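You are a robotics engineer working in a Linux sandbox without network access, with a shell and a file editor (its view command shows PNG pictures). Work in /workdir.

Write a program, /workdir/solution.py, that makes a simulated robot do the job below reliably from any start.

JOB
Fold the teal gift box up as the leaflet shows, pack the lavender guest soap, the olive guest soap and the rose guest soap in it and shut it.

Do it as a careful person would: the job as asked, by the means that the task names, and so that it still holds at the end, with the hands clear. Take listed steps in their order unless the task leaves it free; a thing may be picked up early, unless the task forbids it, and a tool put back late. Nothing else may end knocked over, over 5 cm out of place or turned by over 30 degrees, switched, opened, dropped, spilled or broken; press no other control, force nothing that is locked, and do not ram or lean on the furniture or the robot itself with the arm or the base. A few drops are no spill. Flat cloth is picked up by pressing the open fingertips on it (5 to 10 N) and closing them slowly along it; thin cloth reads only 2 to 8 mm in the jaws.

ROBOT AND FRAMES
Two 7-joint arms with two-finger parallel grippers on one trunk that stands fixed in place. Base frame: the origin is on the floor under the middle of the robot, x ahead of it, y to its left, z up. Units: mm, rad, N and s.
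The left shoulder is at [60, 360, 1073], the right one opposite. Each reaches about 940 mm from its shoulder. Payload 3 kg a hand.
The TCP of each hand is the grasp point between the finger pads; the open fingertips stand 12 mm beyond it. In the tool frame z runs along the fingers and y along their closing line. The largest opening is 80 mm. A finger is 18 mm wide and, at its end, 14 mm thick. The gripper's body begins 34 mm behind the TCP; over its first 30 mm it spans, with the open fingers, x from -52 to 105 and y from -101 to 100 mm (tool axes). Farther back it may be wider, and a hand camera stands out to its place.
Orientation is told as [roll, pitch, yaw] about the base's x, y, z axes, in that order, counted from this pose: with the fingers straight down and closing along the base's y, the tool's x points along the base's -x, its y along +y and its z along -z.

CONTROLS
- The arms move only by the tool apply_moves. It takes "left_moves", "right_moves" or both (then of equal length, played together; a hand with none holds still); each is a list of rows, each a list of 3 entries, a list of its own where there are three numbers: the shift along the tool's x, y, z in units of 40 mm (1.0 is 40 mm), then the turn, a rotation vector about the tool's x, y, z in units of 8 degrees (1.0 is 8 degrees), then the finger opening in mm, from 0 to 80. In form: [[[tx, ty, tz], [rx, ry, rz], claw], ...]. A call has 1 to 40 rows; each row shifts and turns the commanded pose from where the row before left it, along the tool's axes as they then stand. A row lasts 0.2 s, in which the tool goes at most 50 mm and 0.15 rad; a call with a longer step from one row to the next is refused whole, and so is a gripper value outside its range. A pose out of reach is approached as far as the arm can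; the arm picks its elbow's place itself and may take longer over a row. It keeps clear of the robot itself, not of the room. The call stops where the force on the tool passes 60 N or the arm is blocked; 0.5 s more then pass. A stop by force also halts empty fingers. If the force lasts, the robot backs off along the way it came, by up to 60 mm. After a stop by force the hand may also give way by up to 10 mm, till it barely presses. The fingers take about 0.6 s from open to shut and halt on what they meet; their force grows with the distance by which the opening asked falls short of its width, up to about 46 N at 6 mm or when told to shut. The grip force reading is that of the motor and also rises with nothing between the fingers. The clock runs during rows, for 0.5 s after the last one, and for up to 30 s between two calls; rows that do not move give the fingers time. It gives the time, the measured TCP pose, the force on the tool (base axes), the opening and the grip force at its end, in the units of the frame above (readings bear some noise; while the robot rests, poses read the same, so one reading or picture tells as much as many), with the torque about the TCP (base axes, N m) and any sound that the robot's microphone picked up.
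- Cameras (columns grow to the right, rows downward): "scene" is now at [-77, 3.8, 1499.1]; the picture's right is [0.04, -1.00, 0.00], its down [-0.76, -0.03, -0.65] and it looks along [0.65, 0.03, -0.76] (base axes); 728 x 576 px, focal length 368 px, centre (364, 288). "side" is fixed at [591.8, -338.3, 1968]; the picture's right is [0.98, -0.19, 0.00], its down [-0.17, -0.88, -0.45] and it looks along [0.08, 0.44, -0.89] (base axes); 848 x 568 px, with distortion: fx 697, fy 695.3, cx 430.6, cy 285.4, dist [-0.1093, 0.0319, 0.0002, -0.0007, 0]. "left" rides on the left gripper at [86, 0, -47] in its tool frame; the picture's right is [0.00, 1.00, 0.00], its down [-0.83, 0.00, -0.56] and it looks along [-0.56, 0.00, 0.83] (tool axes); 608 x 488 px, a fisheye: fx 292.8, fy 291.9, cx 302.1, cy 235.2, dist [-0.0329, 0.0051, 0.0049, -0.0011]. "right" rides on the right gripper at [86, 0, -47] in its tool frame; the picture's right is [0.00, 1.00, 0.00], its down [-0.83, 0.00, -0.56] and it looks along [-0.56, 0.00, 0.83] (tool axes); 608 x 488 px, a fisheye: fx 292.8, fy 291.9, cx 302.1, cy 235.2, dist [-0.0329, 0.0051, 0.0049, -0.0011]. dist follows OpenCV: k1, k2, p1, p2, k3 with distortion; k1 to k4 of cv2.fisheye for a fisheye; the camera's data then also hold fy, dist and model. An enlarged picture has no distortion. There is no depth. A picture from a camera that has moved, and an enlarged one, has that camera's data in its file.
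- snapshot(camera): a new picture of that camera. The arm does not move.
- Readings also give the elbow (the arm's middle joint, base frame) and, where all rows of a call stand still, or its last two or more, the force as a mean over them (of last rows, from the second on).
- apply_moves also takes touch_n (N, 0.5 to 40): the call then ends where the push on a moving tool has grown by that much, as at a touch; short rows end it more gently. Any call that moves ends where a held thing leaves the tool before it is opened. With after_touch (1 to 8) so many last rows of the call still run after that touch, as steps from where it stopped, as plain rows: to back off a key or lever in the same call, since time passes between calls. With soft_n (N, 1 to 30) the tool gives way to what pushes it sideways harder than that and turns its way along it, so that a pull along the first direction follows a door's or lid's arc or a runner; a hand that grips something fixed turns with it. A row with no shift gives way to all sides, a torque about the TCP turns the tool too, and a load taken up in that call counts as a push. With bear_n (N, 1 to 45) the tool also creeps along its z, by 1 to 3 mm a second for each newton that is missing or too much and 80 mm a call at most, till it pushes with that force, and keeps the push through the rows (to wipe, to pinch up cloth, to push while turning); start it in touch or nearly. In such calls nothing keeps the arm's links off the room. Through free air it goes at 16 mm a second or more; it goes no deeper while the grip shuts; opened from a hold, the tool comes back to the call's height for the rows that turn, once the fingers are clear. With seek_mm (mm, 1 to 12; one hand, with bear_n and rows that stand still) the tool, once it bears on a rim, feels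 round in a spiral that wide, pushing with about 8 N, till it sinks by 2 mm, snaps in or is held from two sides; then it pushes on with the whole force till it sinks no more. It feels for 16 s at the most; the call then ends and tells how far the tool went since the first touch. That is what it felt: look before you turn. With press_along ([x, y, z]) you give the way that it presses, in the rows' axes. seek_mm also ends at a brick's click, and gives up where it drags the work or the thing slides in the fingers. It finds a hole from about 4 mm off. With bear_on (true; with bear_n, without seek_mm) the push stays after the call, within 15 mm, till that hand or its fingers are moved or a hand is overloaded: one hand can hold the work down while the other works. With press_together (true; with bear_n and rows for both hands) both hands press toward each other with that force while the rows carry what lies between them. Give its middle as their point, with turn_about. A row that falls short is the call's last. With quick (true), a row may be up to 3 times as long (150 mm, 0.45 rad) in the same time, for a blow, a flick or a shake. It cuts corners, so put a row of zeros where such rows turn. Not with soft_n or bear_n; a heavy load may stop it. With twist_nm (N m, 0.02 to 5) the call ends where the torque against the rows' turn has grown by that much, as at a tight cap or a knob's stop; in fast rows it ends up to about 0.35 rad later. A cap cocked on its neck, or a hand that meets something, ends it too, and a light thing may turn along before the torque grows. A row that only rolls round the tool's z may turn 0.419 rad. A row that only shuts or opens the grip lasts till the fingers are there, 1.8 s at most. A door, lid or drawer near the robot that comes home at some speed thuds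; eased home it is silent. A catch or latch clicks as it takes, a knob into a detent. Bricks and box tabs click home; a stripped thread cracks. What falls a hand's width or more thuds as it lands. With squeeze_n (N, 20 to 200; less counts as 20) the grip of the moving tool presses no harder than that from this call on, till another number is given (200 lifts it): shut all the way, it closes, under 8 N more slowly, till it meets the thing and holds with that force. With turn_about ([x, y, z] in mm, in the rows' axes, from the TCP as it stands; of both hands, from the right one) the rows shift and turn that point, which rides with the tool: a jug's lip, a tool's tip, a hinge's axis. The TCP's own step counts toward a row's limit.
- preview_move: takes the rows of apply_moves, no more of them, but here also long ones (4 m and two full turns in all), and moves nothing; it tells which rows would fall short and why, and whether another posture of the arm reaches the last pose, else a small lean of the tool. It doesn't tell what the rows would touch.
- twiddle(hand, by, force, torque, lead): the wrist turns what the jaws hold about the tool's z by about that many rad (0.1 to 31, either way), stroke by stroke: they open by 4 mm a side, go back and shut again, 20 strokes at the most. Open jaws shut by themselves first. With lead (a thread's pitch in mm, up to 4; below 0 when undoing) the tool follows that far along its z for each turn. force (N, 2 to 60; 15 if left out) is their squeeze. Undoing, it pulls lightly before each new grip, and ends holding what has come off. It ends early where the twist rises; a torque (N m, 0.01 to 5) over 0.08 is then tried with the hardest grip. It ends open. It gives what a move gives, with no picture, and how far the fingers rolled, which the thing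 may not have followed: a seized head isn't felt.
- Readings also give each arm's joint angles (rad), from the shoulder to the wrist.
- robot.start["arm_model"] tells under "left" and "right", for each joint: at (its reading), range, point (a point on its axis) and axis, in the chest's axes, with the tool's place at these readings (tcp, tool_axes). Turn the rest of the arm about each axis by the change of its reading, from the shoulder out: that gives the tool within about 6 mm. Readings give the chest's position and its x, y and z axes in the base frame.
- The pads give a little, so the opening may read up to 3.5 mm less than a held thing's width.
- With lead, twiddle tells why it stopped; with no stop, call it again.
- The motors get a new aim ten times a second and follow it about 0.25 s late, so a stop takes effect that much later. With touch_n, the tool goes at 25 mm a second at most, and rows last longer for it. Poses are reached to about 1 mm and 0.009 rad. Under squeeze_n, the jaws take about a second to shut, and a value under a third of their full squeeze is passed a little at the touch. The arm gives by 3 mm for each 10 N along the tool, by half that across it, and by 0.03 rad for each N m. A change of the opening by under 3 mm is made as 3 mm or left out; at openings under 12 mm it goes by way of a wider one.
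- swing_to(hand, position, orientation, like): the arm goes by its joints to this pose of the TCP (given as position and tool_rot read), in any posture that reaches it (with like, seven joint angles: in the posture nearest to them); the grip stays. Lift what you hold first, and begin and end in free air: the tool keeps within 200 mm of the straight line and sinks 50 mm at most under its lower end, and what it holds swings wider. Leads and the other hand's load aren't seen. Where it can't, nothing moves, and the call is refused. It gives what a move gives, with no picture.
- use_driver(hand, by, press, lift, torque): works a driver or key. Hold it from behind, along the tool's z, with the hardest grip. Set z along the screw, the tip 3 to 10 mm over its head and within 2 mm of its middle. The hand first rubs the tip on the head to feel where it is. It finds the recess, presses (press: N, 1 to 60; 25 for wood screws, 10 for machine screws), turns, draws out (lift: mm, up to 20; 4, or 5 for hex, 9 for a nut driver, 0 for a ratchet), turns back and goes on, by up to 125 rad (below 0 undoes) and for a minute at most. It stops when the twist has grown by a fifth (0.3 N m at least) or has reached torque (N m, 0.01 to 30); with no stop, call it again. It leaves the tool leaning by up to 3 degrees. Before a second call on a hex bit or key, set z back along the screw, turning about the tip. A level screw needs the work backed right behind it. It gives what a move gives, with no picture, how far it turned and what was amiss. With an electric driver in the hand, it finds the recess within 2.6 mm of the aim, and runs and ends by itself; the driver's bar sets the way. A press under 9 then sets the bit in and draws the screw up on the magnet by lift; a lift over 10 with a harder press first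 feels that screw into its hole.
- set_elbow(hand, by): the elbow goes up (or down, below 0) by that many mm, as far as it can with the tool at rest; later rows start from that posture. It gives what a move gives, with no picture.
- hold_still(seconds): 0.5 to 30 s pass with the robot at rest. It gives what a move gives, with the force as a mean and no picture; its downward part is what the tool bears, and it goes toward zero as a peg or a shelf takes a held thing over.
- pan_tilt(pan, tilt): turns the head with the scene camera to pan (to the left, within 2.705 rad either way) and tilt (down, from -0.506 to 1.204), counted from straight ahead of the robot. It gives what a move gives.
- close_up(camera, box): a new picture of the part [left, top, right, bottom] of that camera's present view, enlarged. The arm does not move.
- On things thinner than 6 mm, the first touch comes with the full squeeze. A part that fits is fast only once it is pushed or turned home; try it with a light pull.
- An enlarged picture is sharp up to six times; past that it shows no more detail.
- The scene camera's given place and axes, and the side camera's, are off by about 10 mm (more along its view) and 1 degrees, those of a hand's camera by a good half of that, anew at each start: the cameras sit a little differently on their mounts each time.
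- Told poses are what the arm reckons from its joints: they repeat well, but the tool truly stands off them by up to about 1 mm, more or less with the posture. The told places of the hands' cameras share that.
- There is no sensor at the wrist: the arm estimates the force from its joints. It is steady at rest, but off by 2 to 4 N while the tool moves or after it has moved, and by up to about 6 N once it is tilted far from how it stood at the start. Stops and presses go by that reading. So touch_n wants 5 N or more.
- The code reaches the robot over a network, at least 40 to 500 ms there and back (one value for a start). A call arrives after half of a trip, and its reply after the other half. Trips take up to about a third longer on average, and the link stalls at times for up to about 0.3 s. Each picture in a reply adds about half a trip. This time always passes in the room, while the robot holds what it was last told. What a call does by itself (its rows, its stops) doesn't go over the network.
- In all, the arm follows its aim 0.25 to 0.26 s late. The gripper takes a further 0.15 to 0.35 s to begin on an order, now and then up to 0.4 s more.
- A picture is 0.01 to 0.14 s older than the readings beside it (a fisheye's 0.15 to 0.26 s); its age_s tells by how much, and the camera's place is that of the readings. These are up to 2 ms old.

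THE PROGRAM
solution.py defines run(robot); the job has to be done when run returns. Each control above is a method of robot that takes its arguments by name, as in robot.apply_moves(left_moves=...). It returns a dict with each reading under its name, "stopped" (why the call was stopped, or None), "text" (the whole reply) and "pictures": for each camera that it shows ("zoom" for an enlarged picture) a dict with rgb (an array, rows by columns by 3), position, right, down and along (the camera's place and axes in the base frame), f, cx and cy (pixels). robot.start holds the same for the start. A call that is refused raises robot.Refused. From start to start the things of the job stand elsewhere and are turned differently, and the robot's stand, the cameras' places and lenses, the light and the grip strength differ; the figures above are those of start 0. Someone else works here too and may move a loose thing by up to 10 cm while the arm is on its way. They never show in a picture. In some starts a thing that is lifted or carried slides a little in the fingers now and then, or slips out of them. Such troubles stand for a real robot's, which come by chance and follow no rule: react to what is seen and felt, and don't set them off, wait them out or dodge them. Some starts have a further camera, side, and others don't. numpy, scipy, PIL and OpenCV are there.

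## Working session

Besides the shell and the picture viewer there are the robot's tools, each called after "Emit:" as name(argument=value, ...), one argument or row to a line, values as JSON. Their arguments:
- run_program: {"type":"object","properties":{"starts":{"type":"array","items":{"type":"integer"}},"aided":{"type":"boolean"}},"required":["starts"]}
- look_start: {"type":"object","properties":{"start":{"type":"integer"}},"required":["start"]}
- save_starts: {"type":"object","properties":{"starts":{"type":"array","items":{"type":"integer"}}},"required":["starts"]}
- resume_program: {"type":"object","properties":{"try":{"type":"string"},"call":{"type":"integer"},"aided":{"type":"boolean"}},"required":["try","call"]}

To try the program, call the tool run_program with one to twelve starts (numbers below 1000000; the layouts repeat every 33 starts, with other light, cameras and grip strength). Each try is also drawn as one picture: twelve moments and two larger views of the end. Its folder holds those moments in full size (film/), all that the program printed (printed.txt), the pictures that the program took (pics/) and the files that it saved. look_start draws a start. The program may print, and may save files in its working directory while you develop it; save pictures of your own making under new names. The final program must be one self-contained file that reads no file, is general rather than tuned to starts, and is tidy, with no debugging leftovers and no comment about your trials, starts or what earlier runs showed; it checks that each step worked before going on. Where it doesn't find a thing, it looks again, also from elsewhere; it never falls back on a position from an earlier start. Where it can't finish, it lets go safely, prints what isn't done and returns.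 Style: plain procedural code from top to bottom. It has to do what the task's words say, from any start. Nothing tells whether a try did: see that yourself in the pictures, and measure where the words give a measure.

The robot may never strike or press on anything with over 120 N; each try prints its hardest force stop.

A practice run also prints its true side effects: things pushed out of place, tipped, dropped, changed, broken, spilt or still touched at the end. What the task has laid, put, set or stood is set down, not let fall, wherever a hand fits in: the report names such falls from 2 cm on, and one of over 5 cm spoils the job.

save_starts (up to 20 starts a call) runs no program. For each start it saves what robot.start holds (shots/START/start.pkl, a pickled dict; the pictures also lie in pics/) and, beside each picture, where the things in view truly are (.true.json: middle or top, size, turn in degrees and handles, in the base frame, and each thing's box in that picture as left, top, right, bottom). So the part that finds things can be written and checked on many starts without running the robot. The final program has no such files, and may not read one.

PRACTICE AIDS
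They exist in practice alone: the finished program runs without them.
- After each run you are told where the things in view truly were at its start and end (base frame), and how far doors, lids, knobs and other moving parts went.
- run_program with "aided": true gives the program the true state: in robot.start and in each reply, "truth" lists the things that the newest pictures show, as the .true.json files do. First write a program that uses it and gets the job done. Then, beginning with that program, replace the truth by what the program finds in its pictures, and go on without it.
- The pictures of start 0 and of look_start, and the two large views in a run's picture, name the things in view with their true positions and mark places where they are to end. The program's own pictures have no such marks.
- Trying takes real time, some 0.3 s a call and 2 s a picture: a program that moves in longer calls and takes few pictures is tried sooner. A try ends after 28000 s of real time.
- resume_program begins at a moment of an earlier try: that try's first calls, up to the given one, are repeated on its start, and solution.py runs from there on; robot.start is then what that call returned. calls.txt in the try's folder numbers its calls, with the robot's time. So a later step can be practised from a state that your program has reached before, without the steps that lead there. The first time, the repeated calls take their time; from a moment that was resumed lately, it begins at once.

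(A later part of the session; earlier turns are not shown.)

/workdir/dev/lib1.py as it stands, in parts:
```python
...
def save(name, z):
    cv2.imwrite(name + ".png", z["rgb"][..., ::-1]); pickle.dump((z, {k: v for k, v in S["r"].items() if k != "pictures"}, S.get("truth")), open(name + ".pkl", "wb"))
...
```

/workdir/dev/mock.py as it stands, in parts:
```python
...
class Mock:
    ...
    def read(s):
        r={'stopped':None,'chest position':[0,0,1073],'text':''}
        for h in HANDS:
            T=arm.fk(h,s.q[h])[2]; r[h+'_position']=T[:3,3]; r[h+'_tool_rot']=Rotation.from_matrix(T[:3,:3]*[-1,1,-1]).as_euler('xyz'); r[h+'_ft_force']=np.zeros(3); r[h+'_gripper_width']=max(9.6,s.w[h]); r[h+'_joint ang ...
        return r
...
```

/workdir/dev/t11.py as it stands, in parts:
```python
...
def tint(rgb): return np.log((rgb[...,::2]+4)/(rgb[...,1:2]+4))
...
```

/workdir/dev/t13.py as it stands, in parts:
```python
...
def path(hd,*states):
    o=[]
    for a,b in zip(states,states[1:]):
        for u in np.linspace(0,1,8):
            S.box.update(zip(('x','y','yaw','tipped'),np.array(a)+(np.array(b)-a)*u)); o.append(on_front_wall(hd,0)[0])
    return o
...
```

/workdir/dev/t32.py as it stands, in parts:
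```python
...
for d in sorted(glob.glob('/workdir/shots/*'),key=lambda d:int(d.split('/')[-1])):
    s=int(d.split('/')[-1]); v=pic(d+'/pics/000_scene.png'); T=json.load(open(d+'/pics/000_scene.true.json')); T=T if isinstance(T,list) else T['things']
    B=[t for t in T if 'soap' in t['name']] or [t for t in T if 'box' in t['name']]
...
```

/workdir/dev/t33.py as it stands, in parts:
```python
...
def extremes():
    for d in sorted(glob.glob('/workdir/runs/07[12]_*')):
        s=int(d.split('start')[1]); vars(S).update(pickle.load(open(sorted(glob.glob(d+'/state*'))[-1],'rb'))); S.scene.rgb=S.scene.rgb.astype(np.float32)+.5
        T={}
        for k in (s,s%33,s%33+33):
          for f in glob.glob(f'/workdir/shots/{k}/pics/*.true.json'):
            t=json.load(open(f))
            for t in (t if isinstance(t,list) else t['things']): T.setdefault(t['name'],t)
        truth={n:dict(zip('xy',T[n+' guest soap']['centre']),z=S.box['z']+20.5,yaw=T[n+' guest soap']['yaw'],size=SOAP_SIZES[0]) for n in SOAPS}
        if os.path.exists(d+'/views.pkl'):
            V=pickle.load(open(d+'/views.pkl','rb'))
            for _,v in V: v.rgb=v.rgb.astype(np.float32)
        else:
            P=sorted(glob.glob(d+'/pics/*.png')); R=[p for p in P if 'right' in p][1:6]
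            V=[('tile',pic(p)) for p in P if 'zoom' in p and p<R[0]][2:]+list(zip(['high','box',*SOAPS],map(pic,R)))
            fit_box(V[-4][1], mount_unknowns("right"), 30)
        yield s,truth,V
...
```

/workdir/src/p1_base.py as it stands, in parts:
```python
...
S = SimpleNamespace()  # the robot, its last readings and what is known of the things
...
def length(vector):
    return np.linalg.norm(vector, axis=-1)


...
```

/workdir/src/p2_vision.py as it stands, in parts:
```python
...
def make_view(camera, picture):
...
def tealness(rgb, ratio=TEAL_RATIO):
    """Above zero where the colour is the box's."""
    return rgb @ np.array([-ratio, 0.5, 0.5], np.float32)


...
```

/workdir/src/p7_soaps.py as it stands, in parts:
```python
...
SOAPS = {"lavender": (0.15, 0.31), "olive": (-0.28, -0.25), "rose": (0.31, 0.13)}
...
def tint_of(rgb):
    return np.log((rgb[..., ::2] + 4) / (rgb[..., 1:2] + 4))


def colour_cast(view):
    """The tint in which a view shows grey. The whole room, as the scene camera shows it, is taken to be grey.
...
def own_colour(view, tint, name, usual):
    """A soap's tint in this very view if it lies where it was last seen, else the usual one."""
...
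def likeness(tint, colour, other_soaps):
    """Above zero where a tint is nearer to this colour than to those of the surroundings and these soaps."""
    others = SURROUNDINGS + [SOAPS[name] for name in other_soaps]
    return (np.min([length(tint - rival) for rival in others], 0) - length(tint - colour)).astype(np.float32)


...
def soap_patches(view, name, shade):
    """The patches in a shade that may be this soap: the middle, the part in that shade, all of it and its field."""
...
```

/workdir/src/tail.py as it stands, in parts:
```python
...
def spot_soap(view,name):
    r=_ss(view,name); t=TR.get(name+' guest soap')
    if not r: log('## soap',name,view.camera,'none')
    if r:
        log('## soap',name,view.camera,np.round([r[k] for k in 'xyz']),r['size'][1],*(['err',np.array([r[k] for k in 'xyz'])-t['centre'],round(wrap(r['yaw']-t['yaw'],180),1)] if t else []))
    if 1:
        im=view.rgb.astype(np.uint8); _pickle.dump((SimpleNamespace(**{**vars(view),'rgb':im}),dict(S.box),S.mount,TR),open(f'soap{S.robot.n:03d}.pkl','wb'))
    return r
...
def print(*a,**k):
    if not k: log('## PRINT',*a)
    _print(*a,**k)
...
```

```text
truly, at the start (base frame, mm): teal gift box middle [691.0, 135.0, 743.0], turned -40.0 degrees; lavender guest soap middle [661.0, -167.0, 762.0], turned 60.0 degrees; teal gift box inside top [692.0, 137.0, 744.0], turned -40.0 degrees; olive guest soap middle [600.0, -128.0, 762.0], turned 57.0 degrees; rose guest soap middle [540.0, -89.0, 762.0], turned 54.0 degrees; hand towel middle [591.0, -427.0, 1174.0], its own corners [[470.0, -423.0, 1046.0], [708.0, -444.0, 1048.0], [707.0, -421.0, 1056.0], [474.0, -412.0, 1057.0]], 6% lying open; teal gift box left side middle [598.0, 213.0, 743.0], turned to 0.0 degrees (shut 90.0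, open 0.0); teal gift box left back ear middle [654.0, 278.0, 743.0], turned to 0.0 degrees (shut 90.0, open 0.0); teal gift box left front ear middle [542.0, 146.0, 743.0], turned to -0.0 degrees (shut 90.0, open 0.0); teal gift box back wall middle [746.0, 201.0, 743.0], turned to -0.0 degrees (shut 90.0, open 0.0); teal gift box left lid wing middle [716.0, 335.0, 743.0], turned to 0.0 degrees (shut 90.0, open 0.0); teal gift box front wall middle [635.0, 70.0, 743.0], turned to -0.0 degrees (shut 90.0, open 0.0); teal gift box lid middle [798.0, 262.0, 743.0], turned to -0.0 degrees (shut 90.0, open 0.0); teal gift box wall top middle [618.0, 49.0, 743.0], turned to -0.0 degrees (shut 90.0, open 0.0); teal gift box inner wall middle [600.0, 28.0, 743.0], turned to -0.0 degrees (shut 90.0, open 0.0); soap drying board middle [600.0, -128.0, 746.0], turned 57.0 degrees
truly, at the end (base frame, mm): teal gift box middle [562.0, 132.0, 743.0], turned 0.0 degrees; lavender guest soap middle [602.0, 139.0, 755.0], turned 90.0 degrees; teal gift box inside top [562.0, 133.0, 744.0], turned 0.0 degrees; olive guest soap middle [561.0, 139.0, 755.0], turned -91.0 degrees; rose guest soap middle [520.0, 141.0, 755.0], turned -91.0 degrees; hand towel middle [591.0, -427.0, 1174.0], its own corners [[470.0, -423.0, 1046.0], [708.0, -444.0, 1048.0], [707.0, -421.0, 1056.0], [474.0, -412.0, 1057.0]], 6% lying open; teal gift box left back ear middle [492.0, 190.0, 767.0], turned to 89.4 degrees (shut 90.0, open 0.0)
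truly, parts that move: teal gift box left side turns from 90 (shut) to 0 (open) degrees: 0 at the start, 0 to 134 on the way, 89.8 at the end; teal gift box left back ear turns from 90 (shut) to 0 (open) degrees: 0 at the start, 0 to 147.8 on the way, 89.4 at the end; teal gift box left front ear turns from 90 (shut) to 0 (open) degrees: -0 at the start, -0 to 129.2 on the way, 89.6 at the end; teal gift box back wall turns from 90 (shut) to 0 (open) degrees: -0 at the start, -0.5 to 90.5 on the way, 87.6 at the end; teal gift box left lid wing turns from 90 (shut) to 0 (open) degrees: 0 at the start, 0 to 159 on the way, 91.9 at the end; teal gift box front wall turns from 90 (shut) to 0 (open) degrees: -0 at the start, -0 to 90.6 on the way, 89.4 at the end; teal gift box lid turns from 90 (shut) to 0 (open) degrees: -0 at the start, -0.4 to 95.7 on the way, 95.7 at the end; teal gift box wall top turns from 90 (shut) to 0 (open) degrees: -0 at the start, -1.6 to 97.9 on the way, 92.9 at the end
The box is folded, packed and shut.

start 1085: the program ran to its end; ended at 1238 s after 570 calls; force stops 0; side effects: none; picture: runs/114_start1085/film.png
truly, at the start (base frame, mm): teal gift box middle [603.0, 430.0, 734.0], turned 48.0 degrees; lavender guest soap middle [666.0, 162.0, 753.0], turned -152.0 degrees; teal gift box inside top [602.0, 431.0, 735.0], turned 48.0 degrees; olive guest soap middle [696.0, 96.0, 753.0], turned -155.0 degrees; rose guest soap middle [726.0, 31.0, 753.0], turned -158.0 degrees; hand towel middle [689.0, -209.0, 1165.0], its own corners [[573.0, -243.0, 1037.0], [806.0, -190.0, 1039.0], [798.0, -168.0, 1047.0], [573.0, -232.0, 1048.0]], 6% lying open; teal gift box left back ear middle [459.0, 398.0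, 734.0], turned to 0.0 degrees (shut 90.0, open 0.0); teal gift box left side middle [522.0, 341.0, 734.0], turned to 0.0 degrees (shut 90.0, open 0.0); teal gift box left lid wing middle [404.0, 462.0, 734.0], turned to 0.0 degrees (shut 90.0, open 0.0); teal gift box left front ear middle [587.0, 282.0, 734.0], turned to -0.0 degrees (shut 90.0, open 0.0); teal gift box back wall middle [539.0, 488.0, 734.0], turned to -0.0 degrees (shut 90.0, open 0.0); teal gift box lid middle [480.0, 542.0, 734.0], turned to -0.0 degrees (shut 90.0, open 0.0); soap drying board middle [696.0, 96.0, 737.0], turned -155.0 degrees; teal gift box lid flap middle [423.0, 593.0, 734.0], turned to 0.0 degrees (shut 90.0, open 0.0); teal gift box front wall middle [666.0, 373.0, 734.0], turned to -0.0 degrees (shut 90.0, open 0.0); teal gift box wall top middle [687.0, 354.0, 734.0], turned to -0.0 degrees (shut 90.0, open 0.0)
truly, at the end (base frame, mm): teal gift box middle [482.0, 234.0, 734.0], turned 14.0 degrees; lavender guest soap middle [519.0, 249.0, 746.0], turned -76.0 degrees; teal gift box inside top [482.0, 235.0, 735.0], turned 14.0 degrees; olive guest soap middle [479.0, 240.0, 746.0], turned -76.0 degrees; rose guest soap middle [437.0, 230.0, 746.0], turned -77.0 degrees; hand towel middle [689.0, -209.0, 1165.0], its own corners [[573.0, -243.0, 1037.0], [806.0, -190.0, 1039.0], [798.0, -168.0, 1047.0], [573.0, -232.0, 1048.0]], 6% lying open; teal gift box left back ear middle [400.0, 274.0, 758.0], turned to 89.4 degrees (shut 90.0, open 0.0); teal gift box back wall middle [467.0, 295.0, 758.0], turned to 87.5 degrees (shut 90.0, open 0.0); teal gift box lid middle [480.0, 241.0, 779.0], turned to 95.2 degrees (shut 90.0, open 0.0); teal gift box right back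 ear middle [535.0, 307.0, 758.0], turned to 89.4 degrees (shut 90.0, open 0.0); teal gift box left lid wing middle [392.0, 217.0, 761.0], turned to 92.4 degrees (shut 90.0, open 0.0); teal gift box left side middle [388.0, 210.0, 758.0], turned to 89.7 degrees (shut 90.0, open 0.0); teal gift box right lid wing middle [569.0, 261.0, 761.0], turned to 93.8 degrees (shut 90.0, open 0.0); teal gift box wall top middle [496.0, 177.0, 782.0], turned to 91.3 degrees (shut 90.0, open 0.0); teal gift box right side middle [576.0, 257.0, 758.0], turned to 89.7 degrees (shut 90.0, open 0.0); teal gift box left front ear middle [431.0, 161.0, 758.0], turned to 89.6 degrees (shut 90.0, open 0.0)
truly, parts that move: teal gift box left back ear turns from 90 (shut) to 0 (open) degrees: 0 at the start, 0 to 148.5 on the way, 89.4 at the end; teal gift box left side turns from 90 (shut) to 0 (open) degrees: 0 at the start, 0 to 132.9 on the way, 89.7 at the end; teal gift box left lid wing turns from 90 (shut) to 0 (open) degrees: 0 at the start, 0 to 159.2 on the way, 92.4 at the end; teal gift box left front ear turns from 90 (shut) to 0 (open) degrees: -0 at the start, -0 to 129 on the way, 89.6 at the end; teal gift box back wall turns from 90 (shut) to 0 (open) degrees: -0 at the start, -0.5 to 90.5 on the way, 87.5 at the end; teal gift box lid turns from 90 (shut) to 0 (open) degrees: -0 at the start, -0.4 to 95.2 on the way, 95.2 at the end; teal gift box lid flap turns from 90 (shut) to 0 (open) degrees: 0 at the start, 0 to 114.6 on the way, 84.4 at the end; teal gift box front wall turns from 90 (shut) to 0 (open) degrees: -0 at the start, -0 to 94.3 on the way, 89.4 at the end
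The box is folded, packed and shut.

start 1086: the program ran to its end; ended at 1243 s after 516 calls; force stops 0; side effects: none; picture: runs/114_start1086/film.png
truly, at the start (base frame, mm): teal gift box middle [602.0, -52.0, 737.0], turned -124.0 degrees; lavender guest soap middle [432.0, -271.0, 756.0], turned -123.0 degrees; teal gift box inside top [604.0, -53.0, 739.0], turned -124.0 degrees; olive guest soap middle [491.0, -314.0, 756.0], turned -126.0 degrees; rose guest soap middle [549.0, -356.0, 756.0], turned -129.0 degrees; hand towel middle [455.0, -639.0, 1168.0], its own corners [[335.0, -620.0, 1040.0], [568.0, -671.0, 1042.0], [571.0, -648.0, 1050.0], [341.0, -610.0, 1052.0]], 6% lying open; teal gift box inner wall middle [487.0, 27.0, 737.0], turned to -0.0 degrees (shut 90.0, open 0.0); teal gift box wall top middle [509.0, 12.0, 737.0], turned to -0.0 degrees (shut 90.0, open 0.0); soap drying board middle [491.0, -314.0, 741.0], turned -126.0 degrees; teal gift box front wall middle [532.0, -4.0, 737.0], turned to -0.0 degrees (shut 90.0, open 0.0); teal gift box left front ear middle [598.0, 96.0, 737.0], turned to -0.0 degrees (shut 90.0, open 0.0); teal gift box right front ear middle [462.0, -102.0, 737.0], turned to -0.0 degrees (shut 90.0, open 0.0); teal gift box left side middle [671.0, 47.0, 737.0], turned to 0.0 degrees (shut 90.0, open 0.0); teal gift box right back ear middle [604.0, -200.0, 737.0], turned to 0.0 degrees (shut 90.0, open 0.0); teal gift box right side middle [534.0, -152.0, 737.0], turned to 0.0 degrees (shut 90.0, open 0.0); teal gift box right lid wing middle [680.0, -238.0, 737.0], turned to 0.0 degrees (shut 90.0, open 0.0)
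truly, at the end (base frame, mm): teal gift box middle [600.0, -55.0, 737.0], turned -6.0 degrees; lavender guest soap middle [641.0, -53.0, 749.0], turned -96.0 degrees; teal gift box inside top [600.0, -54.0, 739.0], turned -6.0 degrees; olive guest soap middle [597.0, -47.0, 749.0], turned -96.0 degrees; rose guest soap middle [556.0, -45.0, 749.0], turned 83.0 degrees; hand towel middle [455.0, -639.0, 1168.0], its own corners [[335.0, -620.0, 1040.0], [568.0, -671.0, 1042.0], [571.0, -648.0, 1050.0], [341.0, -610.0, 1052.0]], 6% lying open; soap drying board middle [491.0, -314.0, 741.0], turned -126.0 degrees; teal gift box left front ear middle [527.0, -107.0, 761.0], turned to 89.6 degrees (shut 90.0, open 0.0); teal gift box wall top middle [594.0, -114.0, 785.0], turned to 90.9 degrees (shut 90.0, open 0.0); teal gift box left side middle [504.0, -46.0, 761.0], turned to 89.8 degrees (shut 90.0, open 0.0)
truly, parts that move: teal gift box inner wall turns from 90 (shut) to 0 (open) degrees: -0 at the start, -0 to 109.4 on the way, 88.2 at the end; teal gift box wall top turns from 90 (shut) to 0 (open) degrees: -0 at the start, -0 to 98.3 on the way, 90.9 at the end; teal gift box front wall turns from 90 (shut) to 0 (open) degrees: -0 at the start, -0 to 93.6 on the way, 89.4 at the end; teal gift box left front ear turns from 90 (shut) to 0 (open) degrees: -0 at the start, -0 to 132.3 on the way, 89.6 at the end; teal gift box right front ear turns from 90 (shut) to 0 (open) degrees: -0 at the start, -0 to 132.1 on the way, 89.6 at the end; teal gift box left side turns from 90 (shut) to 0 (open) degrees: 0 at the start, 0 to 133.8 on the way, 89.8 at the end; teal gift box right back ear turns from 90 (shut) to 0 (open) degrees: 0 at the start, 0 to 150.3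 on the way, 89.5 at the end; teal gift box right side turns from 90 (shut) to 0 (open) degrees: 0 at the start, 0 to 132.1 on the way, 89.8 at the end
The box is folded, packed and shut.

start 1087: the program ran to its end; ended at 1100 s after 528 calls; force stops 0; side effects: none; picture: runs/114_start1087/film.png
truly, at the start (base frame, mm): teal gift box middle [480.0, 136.0, 746.0], turned -99.0 degrees; lavender guest soap middle [604.0, -171.0, 765.0], turned 110.0 degrees; teal gift box inside top [482.0, 136.0, 747.0], turned -99.0 degrees; olive guest soap middle [535.0, -192.0, 765.0], turned 107.0 degrees; rose guest soap middle [466.0, -213.0, 765.0], turned 104.0 degrees; teal gift box lid middle [644.0, 110.0, 746.0], turned to -0.0 degrees (shut 90.0, open 0.0); teal gift box back wall middle [565.0, 123.0, 746.0], turned to -0.0 degrees (shut 90.0, open 0.0); teal gift box lid flap middle [719.0, 99.0, 746.0], turned to 0.0 degrees (shut 90.0, open 0.0); teal gift box left lid wing middle [664.0, 218.0, 746.0], turned to 0.0 degrees (shut 90.0, open 0.0); teal gift box right lid wing middle [630.0, 2.0, 746.0], turned to 0.0 degrees (shut 90.0, open 0.0); teal gift box left back ear middle [583.0, 242.0, 746.0], turned to 0.0 degrees (shut 90.0, open 0.0); teal gift box right back ear middle [546.0, 4.0, 746.0], turned to 0.0 degrees (shut 90.0, open 0.0); soap drying board middle [535.0, -192.0, 749.0], turned 107.0 degrees; teal gift box left side middle [499.0, 256.0, 746.0], turned to 0.0 degrees (shut 90.0, open 0.0); hand towel middle [527.0, -481.0, 1177.0], its own corners [[406.0, -482.0, 1049.0], [644.0, -493.0, 1051.0], [643.0, -470.0, 1059.0], [409.0, -471.0, 1060.0]], 6% lying open; teal gift box right side middle [461.0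, 17.0, 746.0], turned to 0.0 degrees (shut 90.0, open 0.0)
truly, at the end (base frame, mm): teal gift box middle [561.0, 100.0, 746.0], turned 5.0 degrees; lavender guest soap middle [602.0, 109.0, 758.0], turned 94.0 degrees; teal gift box inside top [561.0, 101.0, 747.0], turned 5.0 degrees; olive guest soap middle [549.0, 105.0, 758.0], turned 3.0 degrees; rose guest soap middle [466.0, -213.0, 765.0], turned 104.0 degrees; soap drying board middle [535.0, -192.0, 749.0], turned 107.0 degrees; teal gift box left front ear middle [499.0, 36.0, 770.0], turned to 89.6 degrees (shut 90.0, open 0.0); teal gift box wall top middle [566.0, 41.0, 794.0], turned to 92.4 degrees (shut 90.0, open 0.0); teal gift box front wall middle [566.0, 38.0, 770.0], turned to 89.4 degrees (shut 90.0, open 0.0); teal gift box inner wall middle [566.0, 45.0, 770.0], turned to 86.7 degrees (shut 90.0, open 0.0); teal gift box right front ear middle [633.0, 47.0, 770.0], turned to 89.6 degrees (shut 90.0, open 0.0); teal gift box left side middle [465.0, 92.0, 770.0], turned to 89.5 degrees (shut 90.0, open 0.0); teal gift box lid flap middle [547.0, 281.0, 868.0], turned to 61.9 degrees (shut 90.0, open 0.0); teal gift box left lid wing middle [460.0, 225.0, 828.0], turned to 94.3 degrees (shut 90.0, open 0.0); hand towel middle [527.0, -481.0, 1177.0], its own corners [[406.0, -482.0, 1049.0], [644.0, -493.0, 1051.0], [643.0, -470.0, 1059.0], [409.0, -471.0, 1060.0]], 6% lying open; teal gift box left back ear middle [487.0, 154.0, 770.0], turned to 86.4 degrees (shut 90.0, open 0.0)
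truly, parts that move: teal gift box lid turns from 90 (shut) to 0 (open) degrees: -0 at the start, -0.3 to 1 on the way, -0.3 at the end; teal gift box back wall turns from 90 (shut) to 0 (open) degrees: -0 at the start, -0.5 to 90.5 on the way, 39.7 at the end; teal gift box lid flap turns from 90 (shut) to 0 (open) degrees: 0 at the start, 0 to 114.8 on the way, 61.9 at the end; teal gift box left lid wing turns from 90 (shut) to 0 (open) degrees: 0 at the start, 0 to 160.8 on the way, 94.3 at the end; teal gift box right lid wing turns from 90 (shut) to 0 (open) degrees: 0 at the start, 0 to 160 on the way, 93.8 at the end; teal gift box left back ear turns from 90 (shut) to 0 (open) degrees: 0 at the start, -2.1 to 149 on the way, 86.4 at the end; teal gift box right back ear turns from 90 (shut) to 0 (open) degrees: 0 at the start, -2.4 to 153.9 on the way, 89.1 at the end; teal gift box left side turns from 90 (shut) to 0 (open) degrees: 0 at the start, 0 to 135.4 on the way, 89.5 at the end
pack_soap: the fingers did not get down beside the olive soap
pack_soap: the fingers did not get the rose soap
pack_soap: the rose soap is not where it was seen
pack_soap: the rose soap is not where it was seen
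pack_soap: the fingers did not get the rose soap
pack_soap: the rose soap is not where it was seen
pack_soap: the rose soap is not where it was seen
Not done: packing the rose soap, checking that all soaps are in, shutting the lid

start 1088: the program ran to its end; ended at 1086 s after 527 calls; force stops 0; side effects: none; picture: runs/114_start1088/film.png
truly, at the start (base frame, mm): teal gift box middle [677.0, 38.0, 737.0], turned -9.0 degrees; lavender guest soap middle [615.0, -229.0, 756.0], turned 158.0 degrees; teal gift box inside top [678.0, 39.0, 738.0], turned -9.0 degrees; olive guest soap middle [584.0, -294.0, 756.0], turned 155.0 degrees; rose guest soap middle [553.0, -359.0, 756.0], turned 152.0 degrees; hand towel middle [529.0, -573.0, 1168.0], its own corners [[410.0, -553.0, 1040.0], [643.0, -607.0, 1042.0], [645.0, -584.0, 1050.0], [415.0, -543.0, 1051.0]], 6% lying open; teal gift box back wall middle [691.0, 122.0, 737.0], turned to -0.0 degrees (shut 90.0, open 0.0); teal gift box lid middle [703.0, 202.0, 737.0], turned to -0.0 degrees (shut 90.0, open 0.0); teal gift box left lid wing middle [595.0, 221.0, 737.0], turned to 0.0 degrees (shut 90.0, open 0.0); teal gift box left back ear middle [571.0, 140.0, 737.0], turned to 0.0 degrees (shut 90.0, open 0.0); teal gift box lid flap middle [715.0, 277.0, 737.0], turned to 0.0 degrees (shut 90.0, open 0.0); teal gift box left side middle [558.0, 56.0, 737.0], turned to 0.0 degrees (shut 90.0, open 0.0); soap drying board middle [584.0, -294.0, 740.0], turned 155.0 degrees; teal gift box right lid wing middle [812.0, 188.0, 737.0], turned to 0.0 degrees (shut 90.0, open 0.0); teal gift box right back ear middle [809.0, 103.0, 737.0], turned to 0.0 degrees (shut 90.0, open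 0.0); teal gift box right side middle [796.0, 19.0, 737.0], turned to 0.0 degrees (shut 90.0, open 0.0)
truly, at the end (base frame, mm): teal gift box middle [631.0, 15.0, 737.0], turned -1.0 degrees; lavender guest soap middle [672.0, 23.0, 749.0], turned 89.0 degrees; teal gift box inside top [631.0, 17.0, 738.0], turned -1.0 degrees; olive guest soap middle [629.0, 25.0, 749.0], turned 88.0 degrees; rose guest soap middle [586.0, 27.0, 749.0], turned 88.0 degrees; hand towel middle [529.0, -573.0, 1168.0], its own corners [[410.0, -553.0, 1040.0], [643.0, -607.0, 1042.0], [645.0, -584.0, 1050.0], [415.0, -543.0, 1051.0]], 6% lying open; soap drying board middle [584.0, -294.0, 740.0], turned 155.0 degrees
truly, parts that move: teal gift box back wall turns from 90 (shut) to 0 (open) degrees: -0 at the start, -0.6 to 90.5 on the way, 87.6 at the end; teal gift box lid turns from 90 (shut) to 0 (open) degrees: -0 at the start, -0.4 to 95.7 on the way, 95.7 at the end; teal gift box left lid wing turns from 90 (shut) to 0 (open) degrees: 0 at the start, 0 to 161.1 on the way, 93.7 at the end; teal gift box left back ear turns from 90 (shut) to 0 (open) degrees: 0 at the start, -0.5 to 149.7 on the way, 89.4 at the end; teal gift box lid flap turns from 90 (shut) to 0 (open) degrees: 0 at the start, 0 to 117.1 on the way, 83.9 at the end; teal gift box left side turns from 90 (shut) to 0 (open) degrees: 0 at the start, 0 to 134.4 on the way, 89.8 at the end; teal gift box right lid wing turns from 90 (shut) to 0 (open) degrees: 0 at the start, 0 to 160.6 on the way, 93.2 at the end; teal gift box right back ear turns from 90 (shut) to 0 (open) degrees: 0 at the start, 0 to 150.7 on the way, 89.5 at the end
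The box is folded, packed and shut.
```

```bash
cd /workdir; ls runs/114_start1087/pics | grep png | tr '\n' ' ' | sed 's/.png//g'; ls dev
```

```text
000_left 000_right 000_scene 000_side 008_scene 009_zoom 021_left 023_left 026_left 030_zoom 031_zoom 032_zoom 033_zoom 034_zoom 035_zoom 036_zoom 037_zoom 038_zoom 039_zoom 055_zoom 069_zoom 084_zoom 089_left 093_zoom 097_right 126_zoom 156_zoom 192_zoom 228_zoom 272_zoom 292_zoom 314_zoom 327_zoom 353_zoom 380_zoom 406_zoom 425_zoom 426_zoom 427_zoom 428_zoom 432_right 443_zoom 451_zoom 452_zoom 453_zoom 454_zoom 455_zoom 459_right 471_zoom 472_zoom 473_zoom 474_zoom 478_right 488_zoom 496_zoom 497_zoom 498_zoom 500_zoom 501_zoom 505_right 516_zoom 517_zoom 518_zoom 519_zoom 523_right 529_zoom 530_zoom 531_zoom 532_zoom 536_right 543_zoom 544_zoom 545_zoom 546_zoom 550_right 561_zoom 562_zoom 563_zoom 564_zoom 568_right 574_zoom 575_zoom 576_zoom 577_zoom 582_right arm.py
c1.py
calls.py
e1.py
e10.py
e11.py
e12.py
e13.py
e14.py
e15.py
e16.py
e17.py
e18.py
e2.py
e3.py
e4.py
e5.py
e6.py
e7.py
e8.py
e9.py
edge.py
edge_stats.py
ends.py
fold0.py
fold1.py
jt.py
ld.py
lib0.py
lib1.py
mock.py
mont.py
places.pkl
r1.py
r2.py
r3.py
roll.sh
roll_stats.py
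sub.py
swingpath.py
t1.py
t10.py
t11.py
t12.py
t13.py
t14.py
t15.py
t16.py
t17.py
t18.py
t19.py
t2.py
t20.py
t21.py
t22.py
t23.py
t24.py
t25.py
t26.py
t27.py
t28.py
t29.py
t3.py
t30.py
t31.py
t32.py
t33.py
t34.py
t35.py
t36.py
t37.py
t38.py
t4.py
t40.py
t41.py
t42.py
t43.py
t44.py
t5.py
t50.py
t51.py
t6.py
t7.py
t8.py
t9.py
two.py
```

```bash
cd /workdir && python - <<'F'
from PIL import Image,ImageDraw
d='runs/114_start1087/pics/'
fs=['455_zoom','459_right','474_zoom','498_zoom','501_zoom','505_right','519_zoom','523_right']
o=Image.new('RGB',(4*440,2*360))
for k,f in enumerate(fs):
    i=Image.open(d+f+'.png').convert('RGB'); i.thumbnail((440,360)); ImageDraw.Draw(i).text((5,5),f,fill=(0,0,255)); o.paste(i,((k%4)*440,(k//4)*360))
o.save('/tmp/a.png')
F
```

```text
(no output)
```

View /tmp/a.png

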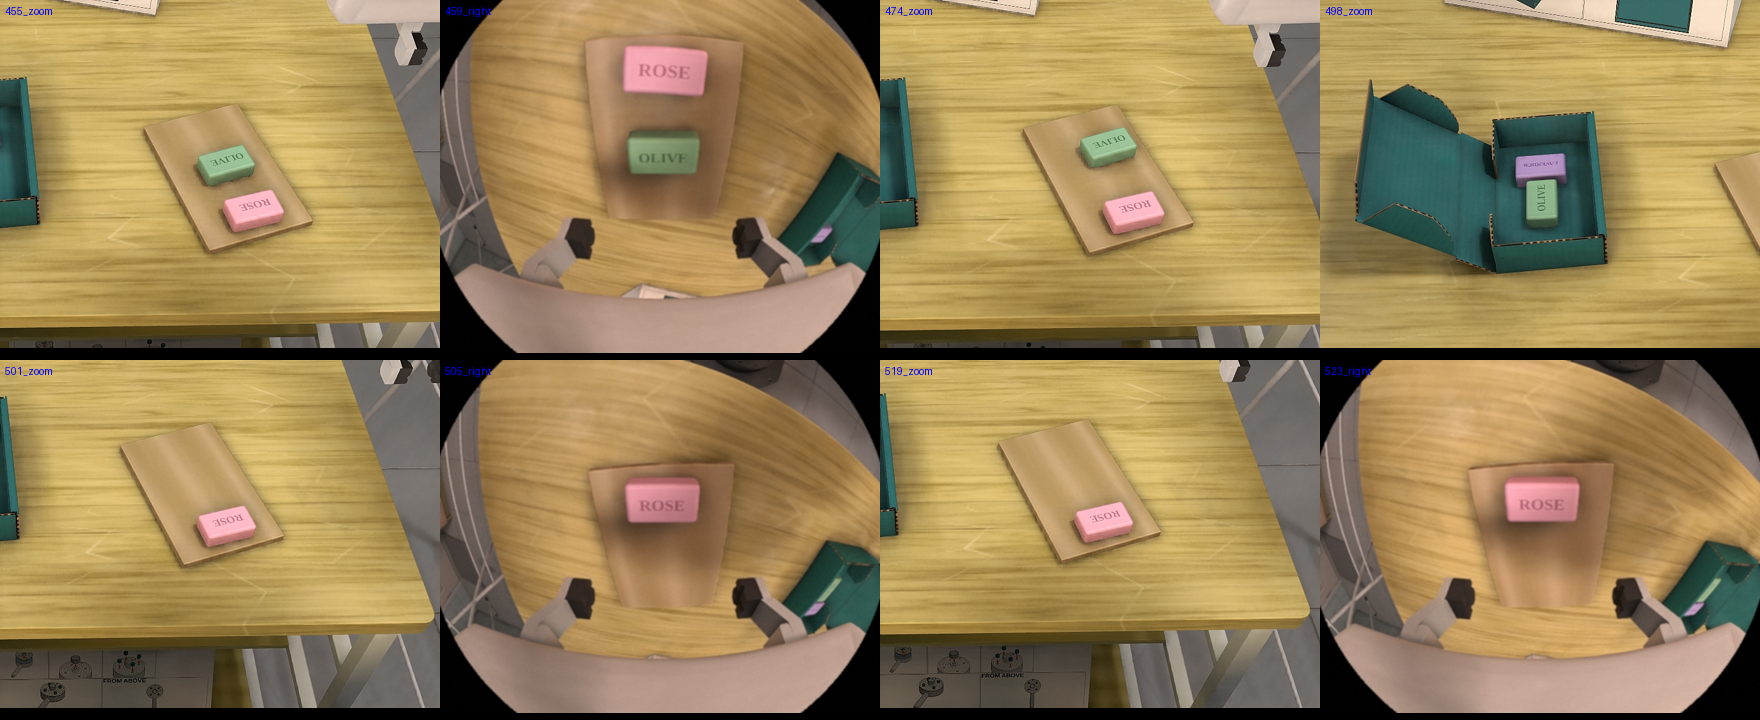

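```bash
cd /workdir && sed -n 1,125p src/p2_vision.py; grep -l "spot_soap" dev/*.py; ls runs/*/soap*.pkl | wc -l
```

```text
# ---------------------------------------------------------------- seeing

TEAL_RATIO = 1.42  # the box's green and blue are over this many times its red


def make_view(camera, picture):
    pose = frame(picture["position"])
    pose[:3, :3] = np.column_stack([picture["right"], picture["down"], picture["along"]])
    rgb = cv2.GaussianBlur(picture["rgb"].astype(np.float32), (0, 0), 0.8)
    return SimpleNamespace(camera=camera, pose=pose, rgb=rgb, fisheye=picture.get("dist"),
                           focal=np.array([picture["f"], picture.get("fy", picture["f"])]),
                           centre=np.array([picture["cx"], picture["cy"]]) - 0.5)


def snapshot(camera):
    return make_view(camera, S.robot.snapshot(camera=camera)["pictures"][camera])


def close_up(points, margin):
    """An enlarged view from the scene camera round these points."""
    pixels = project(S.scene, points)
    margin = margin / scale(S.scene, points).mean()
    size = S.scene.rgb.shape[1::-1]
    box = np.clip([pixels.min(0) - margin, pixels.max(0) + margin], 0, size).astype(int)
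    return make_view("scene", S.robot.close_up(camera="scene", box=box.ravel().tolist())["pictures"]["zoom"])


def camera_pose(view):
    mount = S.mount[view.camera]
    return view.pose @ frame(mount[:3], mount[3:])


def project(view, points):
    local = carried(np.linalg.inv(camera_pose(view)), points)
    across, depth = local[..., :2], local[..., 2:]
    if view.fisheye is None:
        return view.centre + view.focal * across / np.maximum(depth, 1)
    radius = length(across)[..., None] + 1e-9
    angle = np.arctan2(radius, depth)
    return view.centre + view.focal * across / radius * angle * np.polyval([*view.fisheye[::-1], 1], angle ** 2)


def seen_at(view, pixel, z):
    """The point at this height that a pixel shows."""
    across = (pixel - view.centre) / view.focal
    if view.fisheye is not None:
        angles = np.linspace(0, 1.5, 100)
        angle = np.interp(length(across), angles * np.polyval([*view.fisheye[::-1], 1], angles ** 2), angles)
        across = across * np.tan(angle) / (length(across) + 1e-9)
    eye = camera_pose(view)
    ray = eye[:3, :3] @ [*across, 1]
    return eye[:3, 3] + ray * (eye[2, 3] - z) / max(-ray[2], 0.05)


def scale(view, points):
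    """The mm that a pixel spans at these points."""
    return length(points - view.pose[:3, 3]) / view.focal[0]


def sample(image, pixels, outside=np.nan):
    pixels = pixels.astype(np.float32)
    return cv2.remap(image, pixels[..., 0], pixels[..., 1], cv2.INTER_LINEAR, borderValue=(outside,) * 3)


def tealness(rgb, ratio=TEAL_RATIO):
    """Above zero where the colour is the box's."""
    return rgb @ np.array([-ratio, 0.5, 0.5], np.float32)


def silhouette(view, faces):
    mask = np.zeros(view.rgb.shape[:2], np.float32)
    corners = np.round(project(view, np.vstack(faces)) * 8).astype(np.int32)
    for outline in np.split(corners, np.cumsum([len(face) for face in faces])[:-1]):
        cv2.fillPoly(mask, [outline], 1, shift=3)
    return mask


def in_sight(view, faces):
    """Whether a face, or each of several, is turned to the camera."""
    normals = np.cross(faces, np.roll(faces, -1, -2)).sum(-2)
    return (normals * (view.pose[:3, 3] - faces[..., 0, :])).sum(-1) > 0


def rim_faces(top, bottom):
    """The faces that join a top face to a bottom face."""
    return np.stack([np.roll(bottom[::-1], 1, 0), bottom[::-1], top, np.roll(top, 1, 0)], 1)


def middle_of(block):
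    return np.array([block[key] for key in "xyz"])


def block_faces(block):
    """The faces of a soap or of the shut box, the top one first."""
    pose = frame(middle_of(block), block["yaw"] * UP)
    half = np.array(block["size"]) / 2 - 0.7  # its edges are rounded
    ring = np.array([(1, -1, 0), (1, 1, 0), (-1, 1, 0), (-1, -1, 0)])
    top, bottom = carried(pose, (ring + UP) * half), carried(pose, (ring[::-1] - UP) * half)
    return [top, bottom, *rim_faces(top, bottom)]


def match_outline(view, field, shape, reach):
    """Pairs points on a shape's outline with the nearest places where the field falls through zero.

    Gives a function that tells how far each pair is apart, and the share of the outline that was found.
    """
    faces = shape()
    corners = np.vstack(faces)
    blends, first = [], 0
    for face in faces:
        if in_sight(view, face):
            for k in range(len(face)):
                a, b = first + k, first + (k + 1) % len(face)
                count = int(length(corners[a] - corners[b]) / 4)
                blends += [(a, b, (j + 0.5) / count) for j in range(count)]
        first += len(face)
    a, b, part = (np.array(column) for column in zip(*blends))
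    points = corners[a] + (corners[b] - corners[a]) * part[:, None]
    pixels, size = project(view, points), scale(view, points)
    along = project(view, points + (corners[b] - corners[a]) / 100) - pixels
    normals = along[:, ::-1] * [-1, 1] / length(along)[:, None]

    def across(image, offsets):
        return sample(image, pixels[:, None] + (normals / size[:, None])[:, None] * offsets[:, None])

dev/t19.py
dev/t21.py
dev/t22.py
dev/t36.py
dev/t7.py
3690
```

```bash
cd /workdir && cat dev/t36.py; cat > dev/t52.py <<'F'
import sys,json,pickle,glob,re
sys.path.insert(0,'.')
exec(''.join(open(f).read() for f in sorted(glob.glob('src/p*.py'))))
np.set_printoptions(suppress=True,precision=2,linewidth=200)
d='runs/114_start1087/pics/'
def load(n,cam):
    p=json.load(open(d+n+'.json')); p['rgb']=cv2.imread(d+n+'.png')[...,::-1]; return make_view(cam,p)
n=int(re.search(r'## done 17 \w+ (\d+)',open('runs/107_start1054/log.txt').read())[1])
vars(S).update(pickle.load(open(f'runs/107_start1054/state{n:03d}.pkl','rb')))
S.scene=load('008_scene','scene'); S.mount={k:np.zeros(6) for k in S.mount}
ims=[]
for n in ['505_right','523_right','536_right','550_right']:
    v=load(n,'right'); cast=colour_cast(v); tint=tint_of(v.rgb)-cast
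    own=own_colour(v,tint,'rose',SOAPS['rose'])
    print(n,'cast',cast,'own',own,'soap',tint[185,305],'board',tint[290,310],tint[240,300],tint[160,230],'table',tint[100,300],'palm',tint[440,300])
    s=spot_soap(v,'rose'); print(s)
    like=likeness(tint,own,{'olive','lavender'})>0
    im=v.rgb.copy(); im[like]=im[like]/2+[0,0,120]
    for c,core,whole,f in soap_patches(v,'rose','rose'): im[whole&~core]=[0,255,0]
    ims.append(im[60:400,120:500])
cv2.imwrite('/tmp/a.png',np.hstack(ims)[...,::-1])
F
python dev/t52.py
```

```text
exec(open('/workdir/dev/t33.py').read().split("\nif __name")[0])
import collections; C=collections.Counter(); E=collections.defaultdict(list)
gain=float(sys.argv[1]); ims=[]
for s,truth,V in extremes():
    S.scene.rgb=np.minimum(255,S.scene.rgb*gain); seen=collections.Counter(); B={}
    for tag,v in V:
        if s==433 and tag in('olive','rose'): continue
        v.rgb=np.minimum(255,v.rgb*gain)
        for n in SOAPS:
            t=truth[n]; p=project(v,np.vstack(block_faces(t))); inview=(p>3).all() and (p+3<v.rgb.shape[1::-1]).all() and np.median(v.rgb[silhouette(v,block_faces(t))>0])>20
            if tag in SOAPS and tag!=n: continue
            seen[tag,n,inview]+=1
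            if inview and seen[tag,n,inview]>2: continue
            S.soaps={m:{**truth[m],'x':truth[m]['x']+3} for m in SOAPS} if tag in SOAPS or seen[tag,n,inview]==2 else {m:truth[m] for m in SOAPS if m!=n}
            r=spot_soap(v,n); kind=tag if tag not in SOAPS else 'near'
            bad=None
            if r and tag=='tile': B[n]=round(float(r['blue']),2)
            if r and length(middle_of(r)-middle_of(t))>30: bad='FALSE'
            elif inview and not r: bad='none'
            elif inview:
                e=middle_of(r)-middle_of(t); E[kind].append([length(e[:2]),abs(e[2]),abs(wrap(r['yaw']-t['yaw'],180))])
                if r['size'][1]!=36 or length(e)>(8 if kind in('tile','near') else 20): bad=f'off {e} {r["size"]}'
            if bad:
                print(bad,s,tag,n,bool(S.soaps),r and middle_of(r))
                im=v.rgb.astype(np.uint8).copy(); m=(likeness(tint_of(v.rgb)-colour_cast(v),SOAPS[n],SOAPS.keys()-{n})>0)&(v.rgb.max(-1)>40)
                cv2.drawContours(im,cv2.findContours(broad_parts(m,5),cv2.RETR_LIST,cv2.CHAIN_APPROX_NONE)[0],-1,(255,255,0))
                if r:
                    for f in block_faces(r): cv2.polylines(im,[np.round(project(v,f)).astype(np.int32)],True,(255,0,0))
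                cv2.putText(im,f'{s} {tag} {n} {bad[:5]}',(10,40),0,1.1,(0,0,255),2); ims.append(im)
    print(s,B)
for k in E: print(k,len(E[k]),np.mean(E[k],0),np.max(E[k],0))
if ims: mosaic(ims[:20],4,420,f'/workdir/pics/a{sys.argv[1]}.png')
505_right cast [0.08 0.16] own (0.31, 0.13) soap [ 0.33 -0.1 ] board [ 0.19 -0.5 ] [ 0.23 -0.52] [ 0.16 -0.42] table [ 0.15 -0.6 ] palm [ 0.09 -0.25]
None
523_right cast [0.08 0.16] own (0.31, 0.13) soap [ 0.33 -0.09] board [ 0.18 -0.51] [ 0.23 -0.51] [ 0.16 -0.42] table [ 0.15 -0.59] palm [ 0.1  -0.25]
None
536_right cast [0.08 0.16] own (0.31, 0.13) soap [ 0.33 -0.1 ] board [ 0.18 -0.51] [ 0.23 -0.51] [ 0.16 -0.42] table [ 0.15 -0.59] palm [ 0.1  -0.25]
None
550_right cast [0.08 0.16] own (0.31, 0.13) soap [ 0.33 -0.1 ] board [ 0.19 -0.51] [ 0.23 -0.51] [ 0.16 -0.42] table [ 0.15 -0.59] palm [ 0.1  -0.25]
None[ WARN:0@1.729] global loadsave.cpp:1063 imwrite_ Unsupported depth image for selected encoder is fallbacked to CV_8U.
```

View /tmp/a.png

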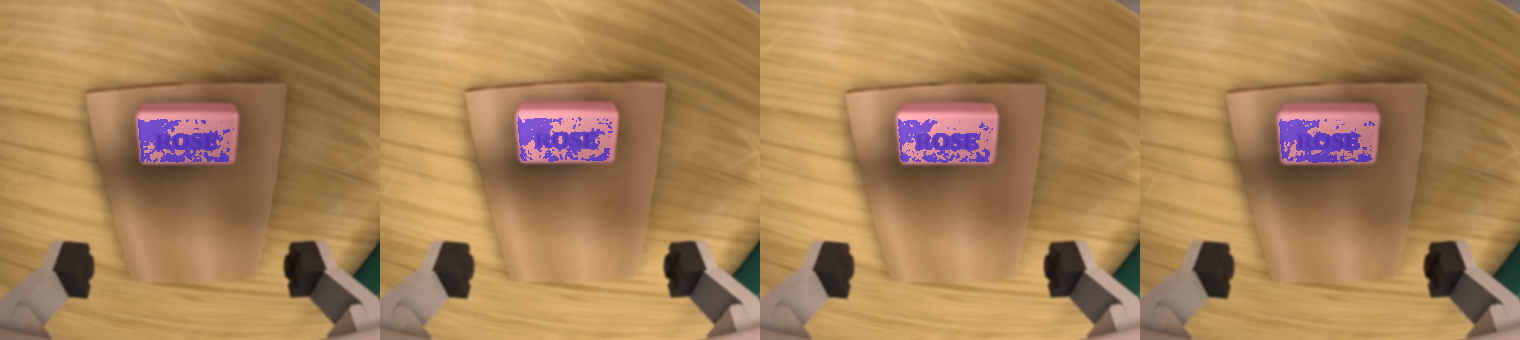

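```bash
cd /workdir && cat > dev/t53.py <<'F'
# features of the hand views over soaps in all whole runs (by the picture alone)
import sys,json,pickle,glob,re,os
exec(''.join(open(f).read() for f in sorted(glob.glob('src/p*.py'))))
rows=[]
def rd(f): return cv2.GaussianBlur(cv2.imread(f)[...,::-1].astype(np.float32),(0,0),0.8)
seen=set()
for d in sorted(glob.glob('runs/*_start*'))[::-1]:
    s=int(d.split('start')[1]); fs=sorted(glob.glob(d+'/pics/*.png'))
    sc=[f for f in fs if f.endswith('_scene.png') and '/000_' not in f]
    if s in seen or not sc or not os.path.exists(d+'/pics/000_scene.png') or int(d[5:8])<60: continue
    hv=[f for f in fs if re.search(r'_(left|right).png',f) and int(os.path.basename(f)[:3])>380]
    if len(hv)<3: continue
    seen.add(s); m=np.median(tint_of(rd(sc[0])),(0,1))
    for f in hv:
        im=rd(f); t=tint_of(im); z=rd(fs[fs.index(f)-1]); tz=tint_of(z)
        top=t[190:225,280:335].reshape(-1,2); h,w=z.shape[:2]
        ok=(im.min(-1)>30)&(im.max(-1)<248)&(tealness(im)<0)
        okz=(z.min(-1)>30)&(z.max(-1)<248)&(tealness(z)<0)
        tab=np.zeros(ok.shape,bool); tab[40:290,100:510]=1; tab[120:290,200:410]=0
        rows.append(dict(s=s,f=f,t=np.median(top,0),spread=np.percentile(length(top-np.median(top,0)),80),hi=np.median(im[190:225,280:335,0]),m=m,palm=np.median(t[435:475,230:380],(0,1)),pv=np.median(im[435:475,230:380]),th=np.median(t[tab&ok],0),ts=np.median(tz[okz],0),hm=np.median(t[ok],0)))
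pickle.dump(rows,open('/tmp/rows.pkl','wb')); print(len(rows),len(seen))
F
python dev/t53.py; cat > dev/t54.py <<'F'
import pickle,numpy as np
np.set_printoptions(suppress=True,precision=2,linewidth=200)
U={"lavender": (0.15, 0.31), "olive": (-0.28, -0.25), "rose": (0.31, 0.13)}
R=pickle.load(open('/tmp/rows.pkl','rb'))
import collections; by=collections.defaultdict(list)
for r in R: by[r['s']].append(r)
Q=[]
for s,l in by.items():
    if len(l)==3:
        for r,n in zip(l,U): r['n']=n
    elif s==1087:
        for r,n in zip(l,['lavender','olive','olive','rose']): r['n']=n
    else: l[0]['n']='lavender'; l[-1]['n']='rose' if s not in(1009,) else 'olive'
    Q+=[r for r in l if 'n' in r and r['spread']<0.08 and r['hi']<246]
print(len(Q))
def rep(tag,f):
    e=np.array([r['t']-f(r) for r in Q]); 
    mu={n:np.median([x for x,r in zip(e,Q) if r['n']==n],0) for n in U}
    d=np.linalg.norm([x-mu[r['n']] for x,r in zip(e,Q)],axis=1); d0=np.linalg.norm([x-U[r['n']] for x,r in zip(e,Q)],axis=1)
    print(tag,'centred',np.percentile(d,[50,90,99,100]),'as is',np.percentile(d0,[50,90,99,100]),*mu.values(),[(Q[k]['s'],Q[k]['n'][0]) for k in np.argsort(-d)[:4]])
rep('scene',lambda r:r['m'])
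rep('now',lambda r:r['m']+(r['th']-r['ts'])/2)
rep('palm',lambda r:r['palm'])
rep('palm+scene',lambda r:(r['palm']+r['m'])/2)
rep('palm+now',lambda r:(r['palm']+r['m']+(r['th']-r['ts'])/2)/2)
rep('none',lambda r:0)
for c in (0,1):
    A=np.array([[r[k][c] for k in('m','palm','th','ts','hm')]+[r['n']==n for n in U] for r in Q],float); b=np.array([r['t'][c] for r in Q])
    x=np.linalg.lstsq(A,b,rcond=None)[0]; print(x,np.percentile(abs(A@x-b),[50,90,99,100]))
print(np.percentile([r['pv'] for r in Q],[0,5,50,95,100]))
F
python dev/t54.py
```

```text
568 157
244
scene centred [0.09 0.17 1.06 1.19] as is [0.09 0.17 1.05 1.18] [0.13 0.28] [-0.27 -0.25] [0.32 0.13] [(672, 'r'), (675, 'r'), (680, 'r'), (673, 'r')]
now centred [0.06 0.12 1.03 1.17] as is [0.06 0.12 1.02 1.16] [0.13 0.27] [-0.27 -0.25] [0.32 0.12] [(672, 'r'), (675, 'r'), (674, 'r'), (673, 'r')]
palm centred [0.07 0.28 1.04 1.17] as is [0.12 0.32 1.08 1.21] [0.08 0.35] [-0.35 -0.17] [0.26 0.2 ] [(672, 'r'), (673, 'r'), (677, 'r'), (675, 'r')]
palm+scene centred [0.07 0.16 1.06 1.18] as is [0.08 0.17 1.07 1.19] [0.11 0.32] [-0.3  -0.21] [0.29 0.18] [(672, 'r'), (673, 'r'), (675, 'r'), (674, 'r')]
palm+now centred [0.06 0.15 1.05 1.17] as is [0.07 0.17 1.07 1.18] [0.11 0.31] [-0.31 -0.21] [0.29 0.17] [(672, 'r'), (675, 'r'), (673, 'r'), (674, 'r')]
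none centred [0.07 0.16 1.08 1.14] as is [0.08 0.17 1.05 1.12] [0.14 0.27] [-0.25 -0.27] [0.34 0.11] [(672, 'r'), (675, 'r'), (680, 'r'), (673, 'r')]
[ 0.71 -0.02 -0.97 -0.94  2.46 -0.02 -0.34  0.16] [0.07 0.15 0.95 1.01]
[ 0.42  0.2   0.75 -0.27 -0.47  0.27 -0.23  0.14] [0.03 0.08 0.19 0.25]
[ 28.26  76.57 117.   167.73 214.42]
```

```bash
cd /workdir && sed -i "s/^import collections; by=/R=[r for r in R if r['s']==1087 or 'packed and shut' in open(r['f'].split('pics')[0]+'printed.txt').read()]\nimport collections; by=/; s/r\['spread'\]<0.08 and r\['hi'\]<246/r['spread']<0.15 and r['hi']<246/" dev/t54.py && python dev/t54.py
```

```text
295
scene centred [0.09 0.16 1.07 1.2 ] as is [0.09 0.16 1.05 1.18] [0.14 0.3 ] [-0.26 -0.25] [0.33 0.14] [(672, 'r'), (675, 'r'), (680, 'r'), (673, 'r')]
now centred [0.06 0.11 1.01 1.17] as is [0.06 0.11 1.   1.16] [0.16 0.28] [-0.27 -0.25] [0.32 0.13] [(672, 'r'), (675, 'r'), (674, 'r'), (673, 'r')]
palm centred [0.07 0.27 1.03 1.17] as is [0.12 0.31 1.08 1.21] [0.09 0.36] [-0.34 -0.16] [0.26 0.2 ] [(672, 'r'), (673, 'r'), (677, 'r'), (675, 'r')]
palm+scene centred [0.07 0.15 1.03 1.18] as is [0.08 0.17 1.04 1.19] [0.13 0.34] [-0.3  -0.21] [0.29 0.18] [(672, 'r'), (673, 'r'), (675, 'r'), (674, 'r')]
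palm+now centred [0.06 0.14 1.04 1.17] as is [0.07 0.15 1.05 1.18] [0.12 0.33] [-0.31 -0.21] [0.29 0.17] [(672, 'r'), (675, 'r'), (673, 'r'), (674, 'r')]
none centred [0.07 0.15 1.08 1.15] as is [0.08 0.16 1.05 1.12] [0.19 0.27] [-0.25 -0.27] [0.34 0.11] [(672, 'r'), (675, 'r'), (680, 'r'), (673, 'r')]
[ 0.77 -0.02 -0.82 -0.99  2.29  0.05 -0.33  0.18] [0.06 0.13 0.93 1.01]
[ 0.47  0.19  0.7  -0.28 -0.43  0.29 -0.24  0.14] [0.03 0.08 0.19 0.26]
[ 28.26  76.14 117.13 168.99 214.42]
```

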